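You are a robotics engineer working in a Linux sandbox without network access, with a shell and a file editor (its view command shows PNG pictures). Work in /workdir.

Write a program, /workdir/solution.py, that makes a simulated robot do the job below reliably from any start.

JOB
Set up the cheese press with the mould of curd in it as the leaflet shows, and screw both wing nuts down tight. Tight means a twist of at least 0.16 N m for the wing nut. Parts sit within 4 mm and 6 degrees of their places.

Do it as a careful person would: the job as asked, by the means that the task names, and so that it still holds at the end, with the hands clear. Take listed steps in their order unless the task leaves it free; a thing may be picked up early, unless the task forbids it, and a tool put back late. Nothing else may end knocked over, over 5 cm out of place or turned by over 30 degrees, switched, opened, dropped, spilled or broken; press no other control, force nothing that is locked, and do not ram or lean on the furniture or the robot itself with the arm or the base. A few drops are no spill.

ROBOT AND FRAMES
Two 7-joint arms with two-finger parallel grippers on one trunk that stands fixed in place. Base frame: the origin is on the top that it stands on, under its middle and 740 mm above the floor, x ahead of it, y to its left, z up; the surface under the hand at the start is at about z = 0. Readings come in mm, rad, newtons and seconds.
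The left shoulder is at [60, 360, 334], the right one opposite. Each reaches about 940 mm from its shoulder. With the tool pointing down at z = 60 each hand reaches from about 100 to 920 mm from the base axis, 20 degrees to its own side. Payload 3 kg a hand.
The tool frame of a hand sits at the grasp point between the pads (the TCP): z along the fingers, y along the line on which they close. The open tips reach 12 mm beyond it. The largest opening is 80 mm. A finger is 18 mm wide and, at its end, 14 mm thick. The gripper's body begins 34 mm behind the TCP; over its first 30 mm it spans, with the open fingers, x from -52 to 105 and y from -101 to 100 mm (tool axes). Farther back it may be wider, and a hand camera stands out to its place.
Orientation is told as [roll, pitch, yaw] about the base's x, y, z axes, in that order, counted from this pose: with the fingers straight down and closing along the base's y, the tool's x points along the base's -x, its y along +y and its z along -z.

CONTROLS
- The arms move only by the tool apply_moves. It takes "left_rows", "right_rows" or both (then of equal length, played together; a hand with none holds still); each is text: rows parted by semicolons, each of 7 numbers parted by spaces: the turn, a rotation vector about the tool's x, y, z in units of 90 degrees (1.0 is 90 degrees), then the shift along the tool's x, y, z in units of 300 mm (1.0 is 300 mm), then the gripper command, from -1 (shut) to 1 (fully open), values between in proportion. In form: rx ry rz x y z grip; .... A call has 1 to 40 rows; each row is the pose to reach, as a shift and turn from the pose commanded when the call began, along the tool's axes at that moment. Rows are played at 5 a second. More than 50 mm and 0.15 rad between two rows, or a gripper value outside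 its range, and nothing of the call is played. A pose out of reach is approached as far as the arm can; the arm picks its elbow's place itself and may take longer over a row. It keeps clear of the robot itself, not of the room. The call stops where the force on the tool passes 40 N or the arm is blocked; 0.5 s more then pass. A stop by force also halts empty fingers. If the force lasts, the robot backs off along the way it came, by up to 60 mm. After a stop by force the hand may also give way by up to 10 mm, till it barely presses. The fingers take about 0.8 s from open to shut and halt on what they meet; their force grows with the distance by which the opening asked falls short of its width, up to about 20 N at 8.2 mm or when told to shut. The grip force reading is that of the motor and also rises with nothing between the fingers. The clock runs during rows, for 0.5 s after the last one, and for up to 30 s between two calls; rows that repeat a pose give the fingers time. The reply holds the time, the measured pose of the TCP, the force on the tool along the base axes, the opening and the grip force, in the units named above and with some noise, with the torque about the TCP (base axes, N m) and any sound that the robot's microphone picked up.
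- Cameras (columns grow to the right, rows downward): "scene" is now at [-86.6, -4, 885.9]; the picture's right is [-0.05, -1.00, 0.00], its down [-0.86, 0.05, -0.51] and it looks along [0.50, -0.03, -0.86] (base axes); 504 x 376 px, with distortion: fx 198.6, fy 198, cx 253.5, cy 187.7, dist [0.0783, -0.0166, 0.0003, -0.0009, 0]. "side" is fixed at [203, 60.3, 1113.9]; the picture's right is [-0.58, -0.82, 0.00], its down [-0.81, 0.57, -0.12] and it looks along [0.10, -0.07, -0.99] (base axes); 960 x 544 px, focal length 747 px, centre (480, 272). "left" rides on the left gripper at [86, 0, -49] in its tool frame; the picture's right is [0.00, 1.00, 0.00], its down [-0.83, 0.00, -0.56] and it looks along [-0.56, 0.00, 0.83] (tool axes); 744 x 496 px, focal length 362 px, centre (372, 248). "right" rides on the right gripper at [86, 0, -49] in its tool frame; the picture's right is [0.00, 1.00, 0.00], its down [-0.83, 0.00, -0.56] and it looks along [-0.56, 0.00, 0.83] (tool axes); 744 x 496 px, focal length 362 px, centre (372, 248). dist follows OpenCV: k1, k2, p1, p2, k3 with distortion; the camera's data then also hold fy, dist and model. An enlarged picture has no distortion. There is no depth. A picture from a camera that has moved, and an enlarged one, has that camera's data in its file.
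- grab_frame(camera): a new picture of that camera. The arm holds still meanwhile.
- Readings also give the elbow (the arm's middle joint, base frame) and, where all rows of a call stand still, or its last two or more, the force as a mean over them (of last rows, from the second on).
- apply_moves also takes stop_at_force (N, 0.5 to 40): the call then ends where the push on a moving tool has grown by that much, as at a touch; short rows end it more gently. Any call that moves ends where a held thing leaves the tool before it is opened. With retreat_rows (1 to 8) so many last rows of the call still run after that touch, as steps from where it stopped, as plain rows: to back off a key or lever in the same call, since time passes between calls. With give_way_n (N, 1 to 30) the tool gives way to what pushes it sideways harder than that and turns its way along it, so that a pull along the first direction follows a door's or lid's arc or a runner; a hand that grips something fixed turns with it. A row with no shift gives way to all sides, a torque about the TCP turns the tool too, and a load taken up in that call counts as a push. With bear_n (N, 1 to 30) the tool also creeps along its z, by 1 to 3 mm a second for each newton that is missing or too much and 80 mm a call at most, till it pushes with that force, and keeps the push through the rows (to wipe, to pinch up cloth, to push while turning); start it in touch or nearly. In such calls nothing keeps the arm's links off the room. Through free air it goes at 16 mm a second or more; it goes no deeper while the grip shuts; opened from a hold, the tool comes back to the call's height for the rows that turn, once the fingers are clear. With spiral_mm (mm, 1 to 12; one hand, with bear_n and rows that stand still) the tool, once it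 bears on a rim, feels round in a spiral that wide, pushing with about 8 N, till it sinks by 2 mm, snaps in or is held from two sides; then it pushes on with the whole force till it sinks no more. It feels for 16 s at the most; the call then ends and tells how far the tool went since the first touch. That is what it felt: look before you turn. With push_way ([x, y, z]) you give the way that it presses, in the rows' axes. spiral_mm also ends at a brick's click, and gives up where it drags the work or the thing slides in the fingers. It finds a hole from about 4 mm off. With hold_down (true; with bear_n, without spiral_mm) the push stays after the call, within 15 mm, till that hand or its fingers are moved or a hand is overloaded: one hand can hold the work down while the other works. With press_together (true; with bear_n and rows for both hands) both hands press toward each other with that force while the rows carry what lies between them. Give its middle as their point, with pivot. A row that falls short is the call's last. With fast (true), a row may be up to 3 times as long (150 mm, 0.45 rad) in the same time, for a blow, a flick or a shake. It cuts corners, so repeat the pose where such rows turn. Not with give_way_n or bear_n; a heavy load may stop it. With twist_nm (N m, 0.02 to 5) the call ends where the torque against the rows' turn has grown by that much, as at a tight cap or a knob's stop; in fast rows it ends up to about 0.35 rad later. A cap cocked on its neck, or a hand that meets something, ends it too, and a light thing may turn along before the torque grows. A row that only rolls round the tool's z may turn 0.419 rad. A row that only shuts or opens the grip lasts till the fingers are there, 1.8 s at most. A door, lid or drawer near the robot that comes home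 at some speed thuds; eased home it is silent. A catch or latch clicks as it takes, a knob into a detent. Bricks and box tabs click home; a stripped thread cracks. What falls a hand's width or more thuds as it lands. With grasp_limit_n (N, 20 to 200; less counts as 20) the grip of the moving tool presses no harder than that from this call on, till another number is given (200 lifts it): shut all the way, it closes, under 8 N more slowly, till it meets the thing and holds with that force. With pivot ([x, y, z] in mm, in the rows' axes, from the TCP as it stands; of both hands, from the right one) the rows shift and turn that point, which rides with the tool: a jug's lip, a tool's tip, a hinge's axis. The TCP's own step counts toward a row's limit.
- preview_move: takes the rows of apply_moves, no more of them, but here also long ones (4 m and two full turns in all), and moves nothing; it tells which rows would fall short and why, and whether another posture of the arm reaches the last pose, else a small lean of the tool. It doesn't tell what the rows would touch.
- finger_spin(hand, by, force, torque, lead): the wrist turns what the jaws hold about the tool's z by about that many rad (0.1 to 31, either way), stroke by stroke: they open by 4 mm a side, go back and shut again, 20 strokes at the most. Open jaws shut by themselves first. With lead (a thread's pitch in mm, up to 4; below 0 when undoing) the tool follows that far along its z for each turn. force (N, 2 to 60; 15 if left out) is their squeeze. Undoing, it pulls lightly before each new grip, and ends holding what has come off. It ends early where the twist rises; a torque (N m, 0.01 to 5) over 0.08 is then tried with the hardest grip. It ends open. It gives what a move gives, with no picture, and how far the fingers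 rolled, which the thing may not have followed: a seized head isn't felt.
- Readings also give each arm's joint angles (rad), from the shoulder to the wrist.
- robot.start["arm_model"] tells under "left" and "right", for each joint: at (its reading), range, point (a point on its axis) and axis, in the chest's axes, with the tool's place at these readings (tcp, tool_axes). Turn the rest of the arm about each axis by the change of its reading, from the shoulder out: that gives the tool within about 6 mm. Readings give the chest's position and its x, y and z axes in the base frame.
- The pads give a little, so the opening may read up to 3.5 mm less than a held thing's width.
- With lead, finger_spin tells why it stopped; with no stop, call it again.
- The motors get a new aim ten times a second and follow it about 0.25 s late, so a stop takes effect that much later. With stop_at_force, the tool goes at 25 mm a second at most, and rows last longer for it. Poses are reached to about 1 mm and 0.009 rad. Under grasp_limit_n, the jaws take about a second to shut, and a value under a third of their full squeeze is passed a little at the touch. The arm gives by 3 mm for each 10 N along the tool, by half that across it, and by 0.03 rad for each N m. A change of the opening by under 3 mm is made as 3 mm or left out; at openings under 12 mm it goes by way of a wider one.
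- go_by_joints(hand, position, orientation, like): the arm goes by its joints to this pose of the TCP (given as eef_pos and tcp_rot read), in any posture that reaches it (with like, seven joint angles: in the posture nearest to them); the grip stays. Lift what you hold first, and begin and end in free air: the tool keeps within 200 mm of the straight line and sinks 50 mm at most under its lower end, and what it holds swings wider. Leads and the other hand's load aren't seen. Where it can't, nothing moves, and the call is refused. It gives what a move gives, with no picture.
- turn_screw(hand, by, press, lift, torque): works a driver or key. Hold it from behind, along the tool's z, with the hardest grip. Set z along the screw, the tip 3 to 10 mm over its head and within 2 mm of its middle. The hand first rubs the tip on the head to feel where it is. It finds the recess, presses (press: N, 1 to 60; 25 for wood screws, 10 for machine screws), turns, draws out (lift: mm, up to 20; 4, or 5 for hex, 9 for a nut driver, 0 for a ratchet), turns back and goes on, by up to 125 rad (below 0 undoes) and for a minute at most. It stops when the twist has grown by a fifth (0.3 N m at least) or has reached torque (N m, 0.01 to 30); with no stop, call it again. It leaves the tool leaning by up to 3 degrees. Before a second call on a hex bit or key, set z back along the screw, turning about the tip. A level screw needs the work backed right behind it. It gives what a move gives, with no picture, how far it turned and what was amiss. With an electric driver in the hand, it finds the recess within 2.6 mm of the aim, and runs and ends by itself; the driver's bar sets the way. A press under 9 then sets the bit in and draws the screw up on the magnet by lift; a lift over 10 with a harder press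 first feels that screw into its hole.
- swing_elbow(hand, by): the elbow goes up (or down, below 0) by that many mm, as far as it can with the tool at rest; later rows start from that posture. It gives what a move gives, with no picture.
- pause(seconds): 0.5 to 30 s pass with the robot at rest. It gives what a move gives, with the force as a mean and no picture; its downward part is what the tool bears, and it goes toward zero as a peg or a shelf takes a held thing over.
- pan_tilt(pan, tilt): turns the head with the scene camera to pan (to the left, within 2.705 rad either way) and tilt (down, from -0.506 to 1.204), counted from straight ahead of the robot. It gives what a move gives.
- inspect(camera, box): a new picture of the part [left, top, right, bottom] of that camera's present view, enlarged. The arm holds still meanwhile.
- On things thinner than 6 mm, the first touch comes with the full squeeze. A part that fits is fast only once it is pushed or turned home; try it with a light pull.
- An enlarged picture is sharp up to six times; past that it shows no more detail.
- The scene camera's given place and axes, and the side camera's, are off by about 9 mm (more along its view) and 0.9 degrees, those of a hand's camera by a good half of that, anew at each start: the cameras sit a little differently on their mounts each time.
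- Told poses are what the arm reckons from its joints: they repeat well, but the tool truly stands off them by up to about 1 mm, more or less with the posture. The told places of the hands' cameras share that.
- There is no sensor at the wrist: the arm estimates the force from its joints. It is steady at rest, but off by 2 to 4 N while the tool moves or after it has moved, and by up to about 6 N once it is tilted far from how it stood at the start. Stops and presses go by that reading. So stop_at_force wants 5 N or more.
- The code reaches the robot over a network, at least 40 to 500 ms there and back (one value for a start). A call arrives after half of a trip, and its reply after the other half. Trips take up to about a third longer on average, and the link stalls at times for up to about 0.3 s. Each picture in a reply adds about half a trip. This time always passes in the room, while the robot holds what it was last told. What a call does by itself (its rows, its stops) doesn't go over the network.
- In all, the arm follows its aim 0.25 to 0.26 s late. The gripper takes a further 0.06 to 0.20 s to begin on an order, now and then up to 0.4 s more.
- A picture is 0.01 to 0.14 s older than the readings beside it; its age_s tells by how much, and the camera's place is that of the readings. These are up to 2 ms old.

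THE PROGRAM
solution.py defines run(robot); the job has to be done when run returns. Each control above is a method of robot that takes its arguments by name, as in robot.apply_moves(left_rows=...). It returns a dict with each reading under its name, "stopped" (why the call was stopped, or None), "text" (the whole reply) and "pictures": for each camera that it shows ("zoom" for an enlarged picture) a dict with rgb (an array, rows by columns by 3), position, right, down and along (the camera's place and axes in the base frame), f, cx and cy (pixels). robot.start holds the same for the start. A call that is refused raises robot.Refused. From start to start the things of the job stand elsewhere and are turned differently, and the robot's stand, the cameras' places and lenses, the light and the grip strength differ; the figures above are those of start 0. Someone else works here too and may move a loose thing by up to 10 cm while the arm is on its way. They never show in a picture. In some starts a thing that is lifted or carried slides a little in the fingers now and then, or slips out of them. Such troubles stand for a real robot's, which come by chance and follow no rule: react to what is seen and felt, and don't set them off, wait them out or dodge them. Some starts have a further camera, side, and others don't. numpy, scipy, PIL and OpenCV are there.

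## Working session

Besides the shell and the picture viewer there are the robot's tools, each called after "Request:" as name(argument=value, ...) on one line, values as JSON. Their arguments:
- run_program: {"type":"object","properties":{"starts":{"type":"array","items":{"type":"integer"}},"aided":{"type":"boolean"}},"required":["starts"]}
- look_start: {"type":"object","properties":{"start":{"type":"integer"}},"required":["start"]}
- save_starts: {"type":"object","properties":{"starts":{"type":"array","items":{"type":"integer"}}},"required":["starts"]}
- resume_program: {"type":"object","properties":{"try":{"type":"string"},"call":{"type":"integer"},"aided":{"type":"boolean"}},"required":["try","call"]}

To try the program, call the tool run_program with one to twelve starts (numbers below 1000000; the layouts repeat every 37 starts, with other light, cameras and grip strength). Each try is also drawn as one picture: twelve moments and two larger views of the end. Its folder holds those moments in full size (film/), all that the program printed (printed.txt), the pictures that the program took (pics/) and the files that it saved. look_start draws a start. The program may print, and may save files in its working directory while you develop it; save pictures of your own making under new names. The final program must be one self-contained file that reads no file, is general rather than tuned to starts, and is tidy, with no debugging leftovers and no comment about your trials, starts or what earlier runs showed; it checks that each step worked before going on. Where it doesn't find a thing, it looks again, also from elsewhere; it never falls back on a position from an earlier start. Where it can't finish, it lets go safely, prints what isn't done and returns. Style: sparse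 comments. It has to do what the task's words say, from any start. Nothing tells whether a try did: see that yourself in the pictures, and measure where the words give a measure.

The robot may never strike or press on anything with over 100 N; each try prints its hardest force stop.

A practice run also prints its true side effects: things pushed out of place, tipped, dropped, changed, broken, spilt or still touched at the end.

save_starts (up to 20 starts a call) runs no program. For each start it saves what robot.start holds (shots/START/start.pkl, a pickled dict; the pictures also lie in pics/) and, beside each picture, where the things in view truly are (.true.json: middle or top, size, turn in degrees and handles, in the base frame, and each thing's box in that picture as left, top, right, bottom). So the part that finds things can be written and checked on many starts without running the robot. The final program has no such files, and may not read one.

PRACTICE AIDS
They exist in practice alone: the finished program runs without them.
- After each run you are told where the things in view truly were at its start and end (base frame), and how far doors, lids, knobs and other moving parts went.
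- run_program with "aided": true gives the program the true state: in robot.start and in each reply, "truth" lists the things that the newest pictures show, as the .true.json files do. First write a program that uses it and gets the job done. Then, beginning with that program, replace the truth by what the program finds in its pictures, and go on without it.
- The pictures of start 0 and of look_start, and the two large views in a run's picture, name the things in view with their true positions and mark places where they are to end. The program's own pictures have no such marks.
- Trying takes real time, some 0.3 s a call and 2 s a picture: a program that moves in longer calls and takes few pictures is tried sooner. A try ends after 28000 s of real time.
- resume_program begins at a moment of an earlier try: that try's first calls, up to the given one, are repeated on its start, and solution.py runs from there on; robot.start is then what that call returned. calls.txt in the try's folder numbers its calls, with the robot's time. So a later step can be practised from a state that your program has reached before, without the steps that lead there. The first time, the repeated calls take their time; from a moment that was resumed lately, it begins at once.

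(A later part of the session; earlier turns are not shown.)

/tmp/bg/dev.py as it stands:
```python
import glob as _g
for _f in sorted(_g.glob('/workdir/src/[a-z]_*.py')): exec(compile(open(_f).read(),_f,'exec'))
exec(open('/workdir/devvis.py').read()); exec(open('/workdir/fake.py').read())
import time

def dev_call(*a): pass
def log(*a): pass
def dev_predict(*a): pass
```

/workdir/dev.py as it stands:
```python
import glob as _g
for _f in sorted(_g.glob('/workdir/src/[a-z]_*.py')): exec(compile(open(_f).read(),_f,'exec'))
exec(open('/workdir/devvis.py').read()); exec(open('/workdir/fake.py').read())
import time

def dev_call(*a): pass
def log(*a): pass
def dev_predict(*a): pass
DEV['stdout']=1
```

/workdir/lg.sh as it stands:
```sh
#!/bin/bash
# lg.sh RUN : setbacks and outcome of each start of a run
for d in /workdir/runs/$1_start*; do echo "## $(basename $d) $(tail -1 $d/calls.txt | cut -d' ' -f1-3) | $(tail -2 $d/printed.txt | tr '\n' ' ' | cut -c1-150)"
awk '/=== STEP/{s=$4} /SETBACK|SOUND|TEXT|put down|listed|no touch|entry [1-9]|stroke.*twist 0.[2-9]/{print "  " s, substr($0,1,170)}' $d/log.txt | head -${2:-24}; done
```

Request:
run_program(starts=[1,2,3,4,5,6])

```text
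start 1: the program ran to its end; ended at 308 s after 154 calls; force stops 0; side effects: none; picture: runs/037_start1/film.png
truly, at the start (base frame, mm): cheese press frame middle [318.0, 53.0, 135.0], turned 1.0 degrees; whey dish middle [305.0, 325.0, 24.0], turned -90.0 degrees; drain plate middle [462.0, 325.0, 23.0], turned -90.0 degrees; mould of curd middle [472.0, -225.0, 55.0], turned -90.0 degrees; round follower middle [187.0, -173.0, 20.0], turned -143.0 degrees; pusher block middle [313.0, -232.0, 40.0], turned 168.0 degrees; wooden press bar middle [380.0, 208.0, 31.0], turned 0.0 degrees; metal top bar middle [380.0, -128.0, 26.0], turned 0.0 degrees; thick washer middle [260.0, -320.0, 24.0], turned -90.0 degrees; thick washer middle [366.0, -320.0, 24.0], turned -90.0 degrees; pressure spring middle [197.0, 439.0, 10.0], turned -94.0 degrees; thick washer middle [313.0, -320.0, 24.0], turned -90.0 degrees; thick washer middle [419.0, -320.0, 24.0], turned -90.0 degrees; pressure spring middle [325.0, 430.0, 28.0], turned -90.0 degrees; wing nut middle [401.0, 458.0, 22.0], turned -88.0 degrees; wing nut middle [490.0, 427.0, 24.0], turned -90.0 degrees
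truly, at the end (base frame, mm): cheese press frame middle [318.0, 53.0, 135.0], turned 1.0 degrees; whey dish middle [318.0, 52.0, 55.0], turned -75.0 degrees; drain plate middle [319.0, 53.0, 59.0], turned -104.0 degrees; mould of curd middle [319.0, 54.0, 98.0], turned 31.0 degrees; round follower middle [187.0, -173.0, 20.0], turned -143.0 degrees; pusher block middle [313.0, -232.0, 40.0], turned 168.0 degrees; wooden press bar middle [380.0, 208.0, 31.0], turned 0.0 degrees; metal top bar middle [380.0, -128.0, 26.0], turned 0.0 degrees; thick washer middle [260.0, -320.0, 24.0], turned -90.0 degrees; thick washer middle [366.0, -320.0, 24.0], turned -90.0 degrees; pressure spring middle [197.0, 439.0, 10.0], turned -94.0 degrees; thick washer middle [313.0, -320.0, 24.0], turned -90.0 degrees; thick washer middle [419.0, -320.0, 24.0], turned -90.0 degrees; pressure spring middle [325.0, 430.0, 28.0], turned -90.0 degrees; wing nut middle [401.0, 456.0, 21.0], turned -88.0 degrees; wing nut middle [490.0, 427.0, 24.0], turned -90.0 degrees
Stopped: no arm can take the follower where it lies.
Not done: put in the follower, put in the pusher, put in the wooden bar, put in the washer, put in the washer, put in the spring, put in the spring, put in the metal bar, put in the washer, put in the washer, put in the wing nut, put in the wing nut, tighten a wing nut, tighten a wing nut.

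start 2: the program ran to its end; ended at 352 s after 151 calls; force stops 0; side effects: none; picture: runs/037_start2/film.png
truly, at the start (base frame, mm): cheese press frame middle [313.0, 67.0, 135.0], turned -5.0 degrees; whey dish middle [305.0, 325.0, 24.0], turned -90.0 degrees; drain plate middle [462.0, 325.0, 23.0], turned -90.0 degrees; mould of curd middle [472.0, -225.0, 55.0], turned -90.0 degrees; round follower middle [184.0, -147.0, 20.0], turned 74.0 degrees; pusher block middle [359.0, -265.0, 40.0], turned -28.0 degrees; wooden press bar middle [380.0, 208.0, 31.0], turned 0.0 degrees; metal top bar middle [380.0, -128.0, 26.0], turned 0.0 degrees; thick washer middle [260.0, -320.0, 24.0], turned -90.0 degrees; thick washer middle [366.0, -320.0, 24.0], turned -90.0 degrees; pressure spring middle [286.0, 455.0, 28.0], turned 77.0 degrees; thick washer middle [313.0, -320.0, 24.0], turned -90.0 degrees; thick washer middle [419.0, -320.0, 24.0], turned -90.0 degrees; pressure spring middle [325.0, 430.0, 28.0], turned -90.0 degrees; wing nut middle [427.0, 470.0, 11.0], turned -81.0 degrees; wing nut middle [500.0, 475.0, 12.0], turned -16.0 degrees
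truly, at the end (base frame, mm): cheese press frame middle [313.0, 67.0, 135.0], turned -5.0 degrees; whey dish middle [313.0, 67.0, 55.0], turned -79.0 degrees; drain plate middle [313.0, 68.0, 59.0], turned 100.0 degrees; mould of curd middle [314.0, 67.0, 98.0], turned 10.0 degrees; round follower middle [184.0, -147.0, 20.0], turned 74.0 degrees; pusher block middle [359.0, -265.0, 40.0], turned -28.0 degrees; wooden press bar middle [380.0, 208.0, 31.0], turned 0.0 degrees; metal top bar middle [380.0, -128.0, 26.0], turned 0.0 degrees; thick washer middle [260.0, -320.0, 24.0], turned -90.0 degrees; thick washer middle [366.0, -320.0, 24.0], turned -90.0 degrees; pressure spring middle [286.0, 455.0, 28.0], turned 76.0 degrees; thick washer middle [313.0, -320.0, 24.0], turned -90.0 degrees; thick washer middle [419.0, -320.0, 24.0], turned -90.0 degrees; pressure spring middle [325.0, 430.0, 28.0], turned -90.0 degrees; wing nut middle [427.0, 470.0, 11.0], turned -81.0 degrees; wing nut middle [500.0, 475.0, 12.0], turned -16.0 degrees
Stopped: no arm can take the follower where it lies.
Not done: put in the follower, put in the pusher, put in the wooden bar, put in the washer, put in the washer, put in the spring, put in the spring, put in the metal bar, put in the washer, put in the washer, put in the wing nut, put in the wing nut, tighten a wing nut, tighten a wing nut.

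start 3: the program ran to its end; ended at 296 s after 160 calls; force stops 0; side effects: none; picture: runs/037_start3/film.png
truly, at the start (base frame, mm): cheese press frame middle [268.0, -10.0, 135.0], turned -90.0 degrees; whey dish middle [255.0, 275.0, 24.0], turned -90.0 degrees; drain plate middle [412.0, 275.0, 23.0], turned -90.0 degrees; mould of curd middle [422.0, -275.0, 55.0], turned -90.0 degrees; round follower middle [128.0, -217.0, 14.0], turned -75.0 degrees; pusher block middle [477.0, -417.0, 40.0], turned -179.0 degrees; wooden press bar middle [330.0, 158.0, 31.0], turned 0.0 degrees; metal top bar middle [330.0, -178.0, 26.0], turned 0.0 degrees; thick washer middle [210.0, -370.0, 24.0], turned -90.0 degrees; thick washer middle [316.0, -370.0, 24.0], turned -90.0 degrees; pressure spring middle [120.0, 105.0, 16.0], turned 19.0 degrees; thick washer middle [263.0, -370.0, 24.0], turned -90.0 degrees; thick washer middle [369.0, -370.0, 24.0], turned -90.0 degrees; pressure spring middle [310.0, 440.0, 10.0], turned -1.0 degrees; wing nut middle [350.0, 387.0, 22.0], turned 150.0 degrees; wing nut middle [440.0, 377.0, 24.0], turned -90.0 degrees
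truly, at the end (base frame, mm): cheese press frame middle [268.0, -10.0, 135.0], turned -90.0 degrees; whey dish middle [268.0, -9.0, 55.0], turned -45.0 degrees; drain plate middle [269.0, -8.0, 59.0], turned -163.0 degrees; mould of curd middle [268.0, -8.0, 98.0], turned -60.0 degrees; round follower middle [128.0, -217.0, 14.0], turned -75.0 degrees; pusher block middle [477.0, -417.0, 40.0], turned -179.0 degrees; wooden press bar middle [330.0, 158.0, 31.0], turned 0.0 degrees; metal top bar middle [330.0, -178.0, 26.0], turned 0.0 degrees; thick washer middle [210.0, -370.0, 24.0], turned -90.0 degrees; thick washer middle [316.0, -370.0, 24.0], turned -90.0 degrees; pressure spring middle [120.0, 105.0, 16.0], turned 19.0 degrees; thick washer middle [263.0, -370.0, 24.0], turned -90.0 degrees; thick washer middle [369.0, -370.0, 24.0], turned -90.0 degrees; pressure spring middle [310.0, 440.0, 10.0], turned -1.0 degrees; wing nut middle [348.0, 388.0, 21.0], turned 150.0 degrees; wing nut middle [440.0, 377.0, 24.0], turned -90.0 degrees
Stopped: no arm can take the follower where it lies.
Not done: put in the follower, put in the pusher, put in the wooden bar, put in the washer, put in the washer, put in the spring, put in the spring, put in the metal bar, put in the washer, put in the washer, put in the wing nut, put in the wing nut, tighten a wing nut, tighten a wing nut.

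start 4: the program ran to its end; ended at 314 s after 154 calls; force stops 0; side effects: none; picture: runs/037_start4/film.png
truly, at the start (base frame, mm): cheese press frame middle [304.0, 72.0, 133.0], turned 178.0 degrees; whey dish middle [299.0, 328.0, 24.0], turned -90.0 degrees; drain plate middle [456.0, 327.0, 23.0], turned -90.0 degrees; mould of curd middle [464.0, -223.0, 55.0], turned -90.0 degrees; round follower middle [277.0, -217.0, 26.0], turned -90.0 degrees; pusher block middle [559.0, -355.0, 20.0], turned 92.0 degrees; wooden press bar middle [374.0, 211.0, 31.0], turned 0.0 degrees; metal top bar middle [373.0, -125.0, 26.0], turned 0.0 degrees; thick washer middle [252.0, -317.0, 24.0], turned -90.0 degrees; thick washer middle [358.0, -317.0, 24.0], turned -90.0 degrees; pressure spring middle [208.0, 462.0, 16.0], turned 69.0 degrees; thick washer middle [305.0, -317.0, 24.0], turned -90.0 degrees; thick washer middle [411.0, -318.0, 24.0], turned -90.0 degrees; pressure spring middle [315.0, 453.0, 28.0], turned 123.0 degrees; wing nut middle [415.0, 429.0, 24.0], turned -90.0 degrees; wing nut middle [494.0, 453.0, 22.0], turned -81.0 degrees
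truly, at the end (base frame, mm): cheese press frame middle [304.0, 72.0, 133.0], turned 178.0 degrees; whey dish middle [305.0, 71.0, 53.0], turned -92.0 degrees; drain plate middle [305.0, 71.0, 57.0], turned -92.0 degrees; mould of curd middle [305.0, 71.0, 97.0], turned -1.0 degrees; round follower middle [277.0, -217.0, 26.0], turned -90.0 degrees; pusher block middle [559.0, -355.0, 20.0], turned 92.0 degrees; wooden press bar middle [374.0, 211.0, 31.0], turned 0.0 degrees; metal top bar middle [373.0, -125.0, 26.0], turned 0.0 degrees; thick washer middle [252.0, -317.0, 24.0], turned -90.0 degrees; thick washer middle [358.0, -317.0, 24.0], turned -90.0 degrees; pressure spring middle [208.0, 462.0, 16.0], turned 69.0 degrees; thick washer middle [305.0, -317.0, 24.0], turned -90.0 degrees; thick washer middle [411.0, -318.0, 24.0], turned -90.0 degrees; pressure spring middle [315.0, 453.0, 28.0], turned 123.0 degrees; wing nut middle [415.0, 429.0, 24.0], turned -90.0 degrees; wing nut middle [494.0, 457.0, 21.0], turned -82.0 degrees
Stopped: no arm can take the follower where it lies.
Not done: put in the follower, put in the pusher, put in the wooden bar, put in the washer, put in the washer, put in the spring, put in the spring, put in the metal bar, put in the washer, put in the washer, put in the wing nut, put in the wing nut, tighten a wing nut, tighten a wing nut.

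start 5: the program ran to its end; ended at 307 s after 173 calls; force stops 0; side effects: none; picture: runs/037_start5/film.png
truly, at the start (base frame, mm): cheese press frame middle [307.0, 1.0, 135.0], turned -11.0 degrees; whey dish middle [305.0, 325.0, 24.0], turned -90.0 degrees; drain plate middle [462.0, 325.0, 23.0], turned -90.0 degrees; mould of curd middle [527.0, -247.0, 55.0], turned 80.0 degrees; round follower middle [180.0, -175.0, 20.0], turned -178.0 degrees; pusher block middle [471.0, -418.0, 20.0], turned 3.0 degrees; wooden press bar middle [380.0, 208.0, 31.0], turned 0.0 degrees; metal top bar middle [380.0, -128.0, 26.0], turned 0.0 degrees; thick washer middle [260.0, -320.0, 24.0], turned -90.0 degrees; thick washer middle [366.0, -320.0, 24.0], turned -90.0 degrees; pressure spring middle [177.0, 228.0, 16.0], turned 88.0 degrees; thick washer middle [313.0, -320.0, 24.0], turned -90.0 degrees; thick washer middle [419.0, -320.0, 24.0], turned -90.0 degrees; pressure spring middle [376.0, 456.0, 28.0], turned -72.0 degrees; wing nut middle [420.0, 427.0, 24.0], turned -90.0 degrees; wing nut middle [498.0, 460.0, 22.0], turned -145.0 degrees
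truly, at the end (base frame, mm): cheese press frame middle [307.0, 1.0, 135.0], turned -12.0 degrees; whey dish middle [306.0, 1.0, 55.0], turned -87.0 degrees; drain plate middle [305.0, 1.0, 59.0], turned 60.0 degrees; mould of curd middle [304.0, 0.0, 98.0], turned 124.0 degrees; round follower middle [180.0, -175.0, 20.0], turned -178.0 degrees; pusher block middle [471.0, -418.0, 20.0], turned 3.0 degrees; wooden press bar middle [380.0, 208.0, 31.0], turned 0.0 degrees; metal top bar middle [380.0, -128.0, 26.0], turned 0.0 degrees; thick washer middle [260.0, -320.0, 24.0], turned -90.0 degrees; thick washer middle [366.0, -320.0, 24.0], turned -90.0 degrees; pressure spring middle [177.0, 228.0, 16.0], turned 88.0 degrees; thick washer middle [313.0, -320.0, 24.0], turned -90.0 degrees; thick washer middle [419.0, -320.0, 24.0], turned -90.0 degrees; pressure spring middle [376.0, 456.0, 28.0], turned -72.0 degrees; wing nut middle [420.0, 427.0, 24.0], turned -90.0 degrees; wing nut middle [496.0, 459.0, 21.0], turned -144.0 degrees
Stopped: no arm can take the follower where it lies.
Not done: put in the follower, put in the pusher, put in the wooden bar, put in the washer, put in the washer, put in the spring, put in the spring, put in the metal bar, put in the washer, put in the washer, put in the wing nut, put in the wing nut, tighten a wing nut, tighten a wing nut.

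start 6: the program ran to its end; ended at 341 s after 156 calls; force stops 0; side effects: none; picture: runs/037_start6/film.png
truly, at the start (base frame, mm): cheese press frame middle [318.0, 140.0, 135.0], turned -90.0 degrees; whey dish middle [194.0, 556.0, 20.0], turned -165.0 degrees; drain plate middle [462.0, 425.0, 23.0], turned -90.0 degrees; mould of curd middle [532.0, -131.0, 55.0], turned -150.0 degrees; round follower middle [179.0, -58.0, 14.0], turned 130.0 degrees; pusher block middle [566.0, -254.0, 20.0], turned -89.0 degrees; wooden press bar middle [380.0, 308.0, 31.0], turned 0.0 degrees; metal top bar middle [380.0, -28.0, 26.0], turned 0.0 degrees; thick washer middle [260.0, -220.0, 24.0], turned -90.0 degrees; thick washer middle [366.0, -220.0, 24.0], turned -90.0 degrees; pressure spring middle [193.0, 282.0, 10.0], turned -91.0 degrees; thick washer middle [313.0, -220.0, 24.0], turned -90.0 degrees; thick washer middle [419.0, -220.0, 24.0], turned -90.0 degrees; pressure spring middle [309.0, 587.0, 10.0], turned -1.0 degrees; wing nut middle [435.0, 549.0, 22.0], turned -67.0 degrees; wing nut middle [517.0, 551.0, 22.0], turned -100.0 degrees
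truly, at the end (base frame, mm): cheese press frame middle [318.0, 140.0, 135.0], turned -90.0 degrees; whey dish middle [318.0, 141.0, 55.0], turned 107.0 degrees; drain plate middle [318.0, 141.0, 59.0], turned 105.0 degrees; mould of curd middle [318.0, 140.0, 98.0], turned -60.0 degrees; round follower middle [179.0, -58.0, 14.0], turned 130.0 degrees; pusher block middle [566.0, -254.0, 20.0], turned -89.0 degrees; wooden press bar middle [380.0, 308.0, 31.0], turned 0.0 degrees; metal top bar middle [380.0, -28.0, 26.0], turned 0.0 degrees; thick washer middle [260.0, -220.0, 24.0], turned -90.0 degrees; thick washer middle [366.0, -220.0, 24.0], turned -90.0 degrees; pressure spring middle [193.0, 282.0, 10.0], turned -91.0 degrees; thick washer middle [313.0, -220.0, 24.0], turned -90.0 degrees; thick washer middle [419.0, -220.0, 24.0], turned -90.0 degrees; pressure spring middle [309.0, 587.0, 10.0], turned -1.0 degrees; wing nut middle [436.0, 547.0, 21.0], turned -66.0 degrees; wing nut middle [516.0, 549.0, 21.0], turned -100.0 degrees
Stopped: no arm can take the follower where it lies.
Not done: put in the follower, put in the pusher, put in the wooden bar, put in the washer, put in the washer, put in the spring, put in the spring, put in the metal bar, put in the washer, put in the washer, put in the wing nut, put in the wing nut, tighten a wing nut, tighten a wing nut.
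```

```bash
cd /workdir && ./lg.sh 037 | head -80; cat /tmp/q.py; wc -l src/*
```

```text
## 037_start1 154 307.7 s | Stopped: no arm can take the follower where it lies. Not done: put in the follower, put in the pusher, put in the wooden bar, put in the washer, put i
  0 [111] height whey dish 0.10 entry 5.40 drop -0.00
  1 [186] height drain plate -0.11 entry 18.30 drop -0.00
  2 [258] height mould 0.82 entry 14.10 drop 0.00
  3 [272] SETBACK no arm can take the follower where it lies
  3 [272] SETBACK no arm can take the follower where it lies
  3 [272] SETBACK no arm can take the follower where it lies
  3 [272] SETBACK no arm can take the follower where it lies
  3 [272] SETBACK no arm can take the follower where it lies
  3 [272] SETBACK no arm can take the follower where it lies
  3 [272] SETBACK no arm can take the follower where it lies
  3 [272] SETBACK no arm can take the follower where it lies
  3 [272] SETBACK no arm can take the follower where it lies
  3 [272] SETBACK no arm can take the follower where it lies
  3 [272] SETBACK no arm can take the follower where it lies
  3 [272] SETBACK no arm can take the follower where it lies
  3 [272] SETBACK no arm can take the follower where it lies
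  3 [272] SETBACK no arm can take the follower where it lies
  3 [272] SETBACK no arm can take the follower where it lies
  3 [272] SETBACK no arm can take the follower where it lies
## 037_start2 151 351.8 s | Stopped: no arm can take the follower where it lies. Not done: put in the follower, put in the pusher, put in the wooden bar, put in the washer, put i
  0 [130] height whey dish 0.24 entry 5.40 drop -0.00
  1 [219] height drain plate 1.01 entry 18.30 drop -0.00
  2 [299] height mould -1.17 entry 14.10 drop -0.00
  3 [316] SETBACK no arm can take the follower where it lies
  3 [316] SETBACK no arm can take the follower where it lies
  3 [316] SETBACK no arm can take the follower where it lies
  3 [316] SETBACK no arm can take the follower where it lies
  3 [316] SETBACK no arm can take the follower where it lies
  3 [316] SETBACK no arm can take the follower where it lies
  3 [316] SETBACK no arm can take the follower where it lies
  3 [316] SETBACK no arm can take the follower where it lies
  3 [316] SETBACK no arm can take the follower where it lies
  3 [316] SETBACK no arm can take the follower where it lies
  3 [316] SETBACK no arm can take the follower where it lies
  3 [316] SETBACK no arm can take the follower where it lies
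  3 [316] SETBACK no arm can take the follower where it lies
  3 [316] SETBACK no arm can take the follower where it lies
  3 [316] SETBACK no arm can take the follower where it lies
  3 [316] SETBACK no arm can take the follower where it lies
## 037_start3 160 296.0 s | Stopped: no arm can take the follower where it lies. Not done: put in the follower, put in the pusher, put in the wooden bar, put in the washer, put i
  0 [103] height whey dish 0.73 entry 5.40 drop 0.00
  1 [170] height drain plate 0.61 entry 18.30 drop -0.00
  2 [210] SETBACK no free way for the right arm
  2 [245] height mould -0.57 entry 14.10 drop 0.00
  3 [259] SETBACK no arm can take the follower where it lies
  3 [259] SETBACK no arm can take the follower where it lies
  3 [259] SETBACK no arm can take the follower where it lies
  3 [259] SETBACK no arm can take the follower where it lies
  3 [259] SETBACK no arm can take the follower where it lies
  3 [259] SETBACK no arm can take the follower where it lies
  3 [259] SETBACK no arm can take the follower where it lies
  3 [259] SETBACK no arm can take the follower where it lies
  3 [259] SETBACK no arm can take the follower where it lies
  3 [259] SETBACK no arm can take the follower where it lies
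  3 [259] SETBACK no arm can take the follower where it lies
  3 [259] SETBACK no arm can take the follower where it lies
  3 [259] SETBACK no arm can take the follower where it lies
  3 [259] SETBACK no arm can take the follower where it lies
  3 [259] SETBACK no arm can take the follower where it lies
  3 [259] SETBACK no arm can take the follower where it lies
## 037_start4 154 314.0 s | Stopped: no arm can take the follower where it lies. Not done: put in the follower, put in the pusher, put in the wooden bar, put in the washer, put i
  0 [114] height whey dish 0.54 entry 5.40 drop 0.00
  1 [190] height drain plate 0.01 entry 18.30 drop -0.00
  2 [263] height mould 0.11 entry 14.10 drop -0.00
  3 [278] SETBACK no arm can take the follower where it lies
  3 [278] SETBACK no arm can take the follower where it lies
  3 [278] SETBACK no arm can take the follower where it lies
  3 [278] SETBACK no arm can take the follower where it lies
  3 [278] SETBACK no arm can take the follower where it lies
  3 [278] SETBACK no arm can take the follower where it lies
  3 [278] SETBACK no arm can take the follower where it lies
  3 [278] SETBACK no arm can take the follower where it lies
  3 [278] SETBACK no arm can take the follower where it lies
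  3 [278] SETBACK no arm can take the follower where it lies
  3 [278] SETBACK no arm can take the follower where it lies
  3 [278] SETBACK no arm can take the follower where it lies
  3 [278] SETBACK no arm can take the follower where it lies
  3 [278] SETBACK no arm can take the follower where it lies
  3 [278] SETBACK no arm can take the follower where it lies
exec(open('dev.py').read())
def load(run,k,n=0):
    st=pickle.load(open(f'runs/{run}/state{k}.pkl','rb')); job=Job(Fake(n)); r=job.room
    PARTS={p.name:p for p in BY_SIZE}
    for a,v in zip(r.arms,st['arms']): a.camera.told,a.camera.mount,a.camera.tint,a.aim,a.jaws=v
    r.mat,r.frame=Thing(MAT,st['mat']),Thing(FRAME,st['frame']); r.loose,r.stacked=([Thing(PARTS[n],T) for n,T in st[k]] for k in('loose','stacked'))
    r.furniture=[block(*b,at=T) for b,T in st['furniture']]; return job
if __name__=='__main__':
    job=load('016_start0',1); r=job.room; a=r.arms[0]
    q=np.array([0.23,0.18,-1.04,-2.67,0.42,2.73,1.42]); T=a.chain.tool(q); print(T, r.frame.T)
    print(a.clearance(q[None],r.fixtures()), 'tool in frame',r.frame.back@T)
    seat=Seat(1,r.stacked); r.robot.q['left']=np.array([.76,-.42,-1.29,-2.53,-.61,2.33,1.13]); r.readings={**r.readings,**r.robot.r()}
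    w=job.planner.place(a,DRAIN.holds[0],seat); print(w.cost,w.q)
    q=w.q
    for T in w.leg:
        q=a.chain.follow(q,T)[0]; print(T[:3,3],q,a.clearance(q[None],r.fixtures()),hand_clearance(r.fixtures(),T[None],58))
   196 src/a_kin.py
   224 src/b_shapes.py
   133 src/c_parts.py
   379 src/d_vision.py
   361 src/e_arm.py
   150 src/f_room.py
   227 src/g_plan.py
   545 src/h_job.py
  2215 total
```

```bash
cd /workdir && cat src/g_plan.py
```

```text
# ---------------------------------------------------------------- planning

class Seat:
    """Where a part goes, in the frame's axes, and what guides it there."""

    def __init__(self, index, stacked):
        self.index, (self.part, self.x, _) = index, STEPS[index]
        below = [k for k in range(index) if STEPS[k][1] in (0, self.x) or not self.x]
        self.z = stacked[below[-1]].T[2, 3] + STEPS[below[-1]][2] if below else BASE_TOP
        self.rods = [self.x] if self.x else [] if self.part.round else [-ROD_AT, ROD_AT]
        if self.rods:
            self.marks = [Thing(THREAD, pose((x, 0, ROD_TOP))) for x in self.rods]
            self.guide = Thing(Model(self.marks))
            self.entry = ROD_TOP - self.z
        else:
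            self.guide = stacked[-1] if stacked else Thing(Model(FRAME.solids[1:2]))
            self.marks = [self.guide]
            self.entry = self.guide.high[2] + 0.6 - self.z
        off = self.guide.middle[:2]
        self.T = pose((self.x, 0, self.z) if self.rods else (*off - unit(off) * min(norm(off), 0.7), self.z))


class Way:
    """A grasp with a straight approach to it, and the posture in which that begins."""

    def __init__(self, cost=np.inf, arm=None, grasp=None, leg=None, q=None):
        self.cost, self.arm, self.grasp, self.leg, self.q = cost, arm, grasp, leg, q

    @property
    def bottom(self):
        return self.leg[np.argmin(self.leg[:, 2, 3].round(3))]


def hops(stops, count):
    return [a + (b - a) * k / count for a, b in zip(stops, stops[1:]) for k in range(count)]


def near_pose(G):
    """A pose just over a grasp, from which the way to it keeps to the plane between the pads."""
    return moved(G, 35 * unit(EZ - G[:3, 1] * G[2, 1]))


def pick_leg(G, rise):
    """The way down to a grasp, from a pose that lies so far off the near one."""
    near = near_pose(G)
    return hops([moved(near, rise), near], 3) + hops([near, G], 2) + [G]


def pick_legs(G):
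    """Ways to a grasp: partly along the tool, straight down, and in from either side."""
    rises = [45 * unit(EZ - G[:3, 2]), 50 * EZ] + [20 * EZ + y * G[:3, 1] for y in (-50, 50)]
    return [pick_leg(G, rise) for rise in rises]


def sights(top, mark, mount):
    """Two poses to either side of a tool pose, from which the camera has a mark well in view."""
    camera, across = top @ mount, top[:3, 1]
    ahead, sight = np.cross(across, EZ), mark - camera[:3, 3]
    slopes = np.tan(np.clip(np.arctan2(camera[:3, 2] @ ahead, -camera[2, 2]) + np.array([-0.3, 0.2]), -1, 1))
    shift = sight @ ahead - np.clip(sight @ ahead, *-sight[2] * slopes)
    return [moved(top, ahead * shift + across * y) for y in (46, -46)]


def place_leg(G, height, marks, mount):
    """Two poses to look at each mark from, the pose over the seat, and the way down; three poses make each hop."""
    top = moved(G, EZ * height)
    stops = [T for k, mark in enumerate(marks) for T in sights(top, mark, mount)[::1 - 2 * k]]
    return hops(stops + [top], 3) + hops([top, G], 7) + [G]


def squared_up(thing):
    """The part's pose; a round one is turned about its axis until its y lies level."""
    z = thing.T[:3, 2]
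    if not thing.model.round or abs(z[2]) > 0.999:
        return thing.T
    return pose(thing.T[:3, 3], axes(z, np.cross(z, EZ)))


def grasp_poses(thing, T):
    """The tool poses, pointing more or less down, that stand to a thing as T does; and their costs."""
    G = squared_up(thing) @ thing.model.alike @ T
    G = G[(G[:, 2, 2] < -0.3) & (abs(G[:, 2, 1]) < 0.45)]
    return G, 1.5 * (1 + G[:, 2, 2]) + 2 * abs(G[:, 2, 1]) + 0.4 * np.maximum(-G[:, 2, 0], 0)


class Planner:
    def __init__(self, room):
        self.room, self.tried = room, []

    def choose(self, arm, grasp, opening, poses, costs, legs_to, near, without):
        """The best way to one of some tool poses on which the hand keeps clear of the near things."""
        if not len(poses):
            return Way()
        spare = hand_clearance(near, np.array(poses), opening)
        for other, G in self.tried:
            spare[(other is arm) & (abs(np.array(poses) - G)[:, :3] < (0.2, 0.2, 0.2, 10)).all((1, 2))] = 0
        options = [(leg, costs[k] + 0.3 * min(rank, 2), spare[k])
                   for k in np.flatnonzero(spare > 0) for rank, leg in enumerate(legs_to(poses[k]))]
        if not options:
            return Way()
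        legs, costs, spare = (np.array(column) for column in zip(*options))
        spare = np.minimum(spare, hand_clearance(near, legs[:, :-1], opening).min(1))
        legs, costs = legs[spare > 0], (costs + 0.4 * np.maximum(1 - spare / 6, 0))[spare > 0]
        cost, index, q = arm.best_leg(legs, costs, self.room.obstacles(arm, without, parked=True))
        return Way() if q is None else Way(cost, arm, grasp, legs[index], q)

    def pick(self, arm, grasp, thing, without):
        room = self.room
        inside = (abs(apply(room.frame.back, thing.middle)[:2]) < FRAME.high[:2]).all()
        rise = EZ * max(room.frame.high[2] - thing.low[2], 55)
        legs_to = (lambda G: [pick_leg(G, rise)]) if inside else pick_legs
        return self.choose(arm, grasp, grasp.wide, *grasp_poses(thing, grasp.entry), legs_to,
                           room.fixtures(without) + [thing], without)

    def place(self, arm, grasp, seat, without=None):
        part, frame = seat.part, self.room.frame.T
        drops = (0, 8, 16, 24, 32) if part is WASHER else (seat.entry,) if part is NUT else (0,)
        options = list(itertools.product(drops, DISH.turns if part is NUT else part.turns))
        poses = [frame @ moved(seat.T, EZ * drop) @ S @ grasp.T for drop, S in options]
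        marks = [apply(frame, mark.middle) for mark in seat.marks]

        def legs_to(G):
            leg = place_leg(G, frame[2, 3] + ROD_TOP + 28 - (G @ inv(grasp.T))[2, 3], marks, arm.camera.mount)
            return [leg + [G @ spin(EZ, angle) for angle in np.linspace(0, SWEEP + 0.2, 13)[1:] if part is NUT]]

        return self.choose(arm, grasp, grasp.ajar, poses, [drop / 20 * (part is WASHER) for drop, _ in options],
                           legs_to, self.room.fixtures(without), without)

    def visit(self, seat):
        """The best way for either empty hand to a seat."""
        holds = [grasp for grasp in seat.part.holds if grasp.final]
        for grasp in holds:
            way = min((self.place(arm, grasp, seat) for arm in self.room.arms), key=lambda way: way.cost)
            if way.arm:
                return way
        raise Setback(f"no hand gets to the seat of the {seat.part.name}")

    def put_down(self, arm, grasp, stopovers, without=None):
        """The best way to one of some resting poses; a wing nut may be let go leaning."""
        poses, costs = [], []
        for thing, cost in stopovers:
            part = thing.model
            for lean in (0, 0.2, -0.2, 0.4, -0.4) if part is NUT and thing.T[2, 2] > 0.9 else (0,):
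                R = turn(thing.T[:3, :3] @ grasp.T[:3, 1] * lean) @ thing.T[:3, :3]
                leaning = Thing(part, set_down(part, R, thing.middle[None], self.room.mat)[0])
                for G, own in zip(*grasp_poses(leaning, grasp.T)):
                    if abs(G[2, 1]) < 0.08:
                        poses.append(G)
                        costs.append(cost + own + 3 * abs(lean))
        return self.choose(arm, grasp, grasp.ajar, poses, costs, lambda G: pick_legs(G)[:1],
                           self.room.fixtures(without), without)

    def stopovers(self, part, rests, near):
        """Resting poses on free, flat ground, and their costs."""
        room, radius = self.room, min(part.reach, 65)
        things = room.things() + room.stand + room.furniture[1:2] + room.furniture[3:]
        spots = np.mgrid[270:531:20, -600:601:20, 0:1].reshape(3, -1).T.astype(float)
        rim = ground(room.mat, spots[:, None] + heading(np.arange(8) * PI / 4) * (radius + 25))
        spots[:, 2] = rim.max(1) + 3
        reach = np.min([abs(norm((spots - arm.chain.shoulder)[:, :2]) - 430) for arm in room.arms], 0)
        spare = clearance(things, spots[:, None], radius, 120)
        cost = (120 - spare + 0.4 * reach + 0.05 * norm(spots - near) + 3 * (MAT_TOP - rim.min(1))) / 100
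        cost[(spare < 15) | (np.ptp(rim, axis=1) > 0)] = np.inf
        found = []
        for _ in range(6):
            best = np.argmin(cost)
            for rest in rests if np.isfinite(cost[best]) else []:
                for yaw in range(1 if rest is UPRIGHT and part.round else 6 if rest is UPRIGHT or part.flip is not None else 12):
                    thing = Thing(part, set_down(part, turn(EZ * yaw * PI / 6) @ rest, spots[best][None], room.mat)[0])
                    if (clearance(things, apply(thing.T, part.cover[:, :3])[None], part.cover[:, 3]) > 0
                            and np.ptp(ground(room.mat, thing.corners())) == 0):
                        found.append((thing, cost[best]))
            cost[norm(spots - spots[best]) < 130] = np.inf
        return found

    def transfer(self, things, destination, without, enough=0):
        """The cheapest way to take one of the things with a grasp that also suits its destination."""
        best = (np.inf, None, None)
        for grasp, thing in itertools.product(things[0].model.holds, things):
            for arm in sorted(self.room.arms, key=lambda arm: norm(arm.chain.shoulder - thing.middle)):
                if enough < best[0] > grasp.cost + 1.5 and destination.may_suit(arm, grasp):
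                    there = self.pick(arm, grasp, thing, without or thing)
                    if grasp.cost + there.cost + 0.5 < best[0]:
                        cost = grasp.cost + there.cost + destination.cost(arm, grasp)
                        best = min(best, (cost, thing, there), key=lambda option: option[0])
        return best

    def destinations(self, things, seat):
        """The seat; then stopovers from which it can be reached; then those from which these can."""
        part, without = seat.part, things[0] if len(things) == 1 else None
        found = [Destination(lambda arm, grasp: self.place(arm, grasp, seat, without))]
        yield found[0]
        for rests in [[UPRIGHT]] + [[ON_SIDE]] * (len(part.rests) > 1):
            good = []
            for thing, cost in self.stopovers(part, rests, things[0].middle):
                for goal in found if len(good) < 14 else []:
                    onward = self.transfer([thing], goal, without, enough=20)[0]
                    if np.isfinite(onward):
                        good.append((thing, cost + onward / 3))
                        break
            found.append(Destination(lambda arm, grasp, good=good: self.put_down(arm, grasp, good, without), good))
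            yield found[-1]

    def next_move(self, things, seat):
        """Which part to take and how; and the stopovers for it, unless it can go straight into the press."""
        for destination in self.destinations(things, seat):
            _, thing, way = self.transfer(things, destination, None)
            if thing:
                return thing, way, destination.stopovers
        raise Setback(f"no arm can take the {seat.part.name} where it lies")


class Destination:
    """The seat or a set of stopovers, with the cost of getting there for each arm and grasp."""

    def __init__(self, way, stopovers=None):
        self.way, self.stopovers, self.known = way, stopovers, {}

    def may_suit(self, arm, grasp):
        return (grasp.final or self.stopovers is not None) and self.known.get((arm, grasp), 0) < np.inf

    def cost(self, arm, grasp):
        if (arm, grasp) not in self.known:
            self.known[arm, grasp] = self.way(arm, grasp).cost
        return self.known[arm, grasp]
```

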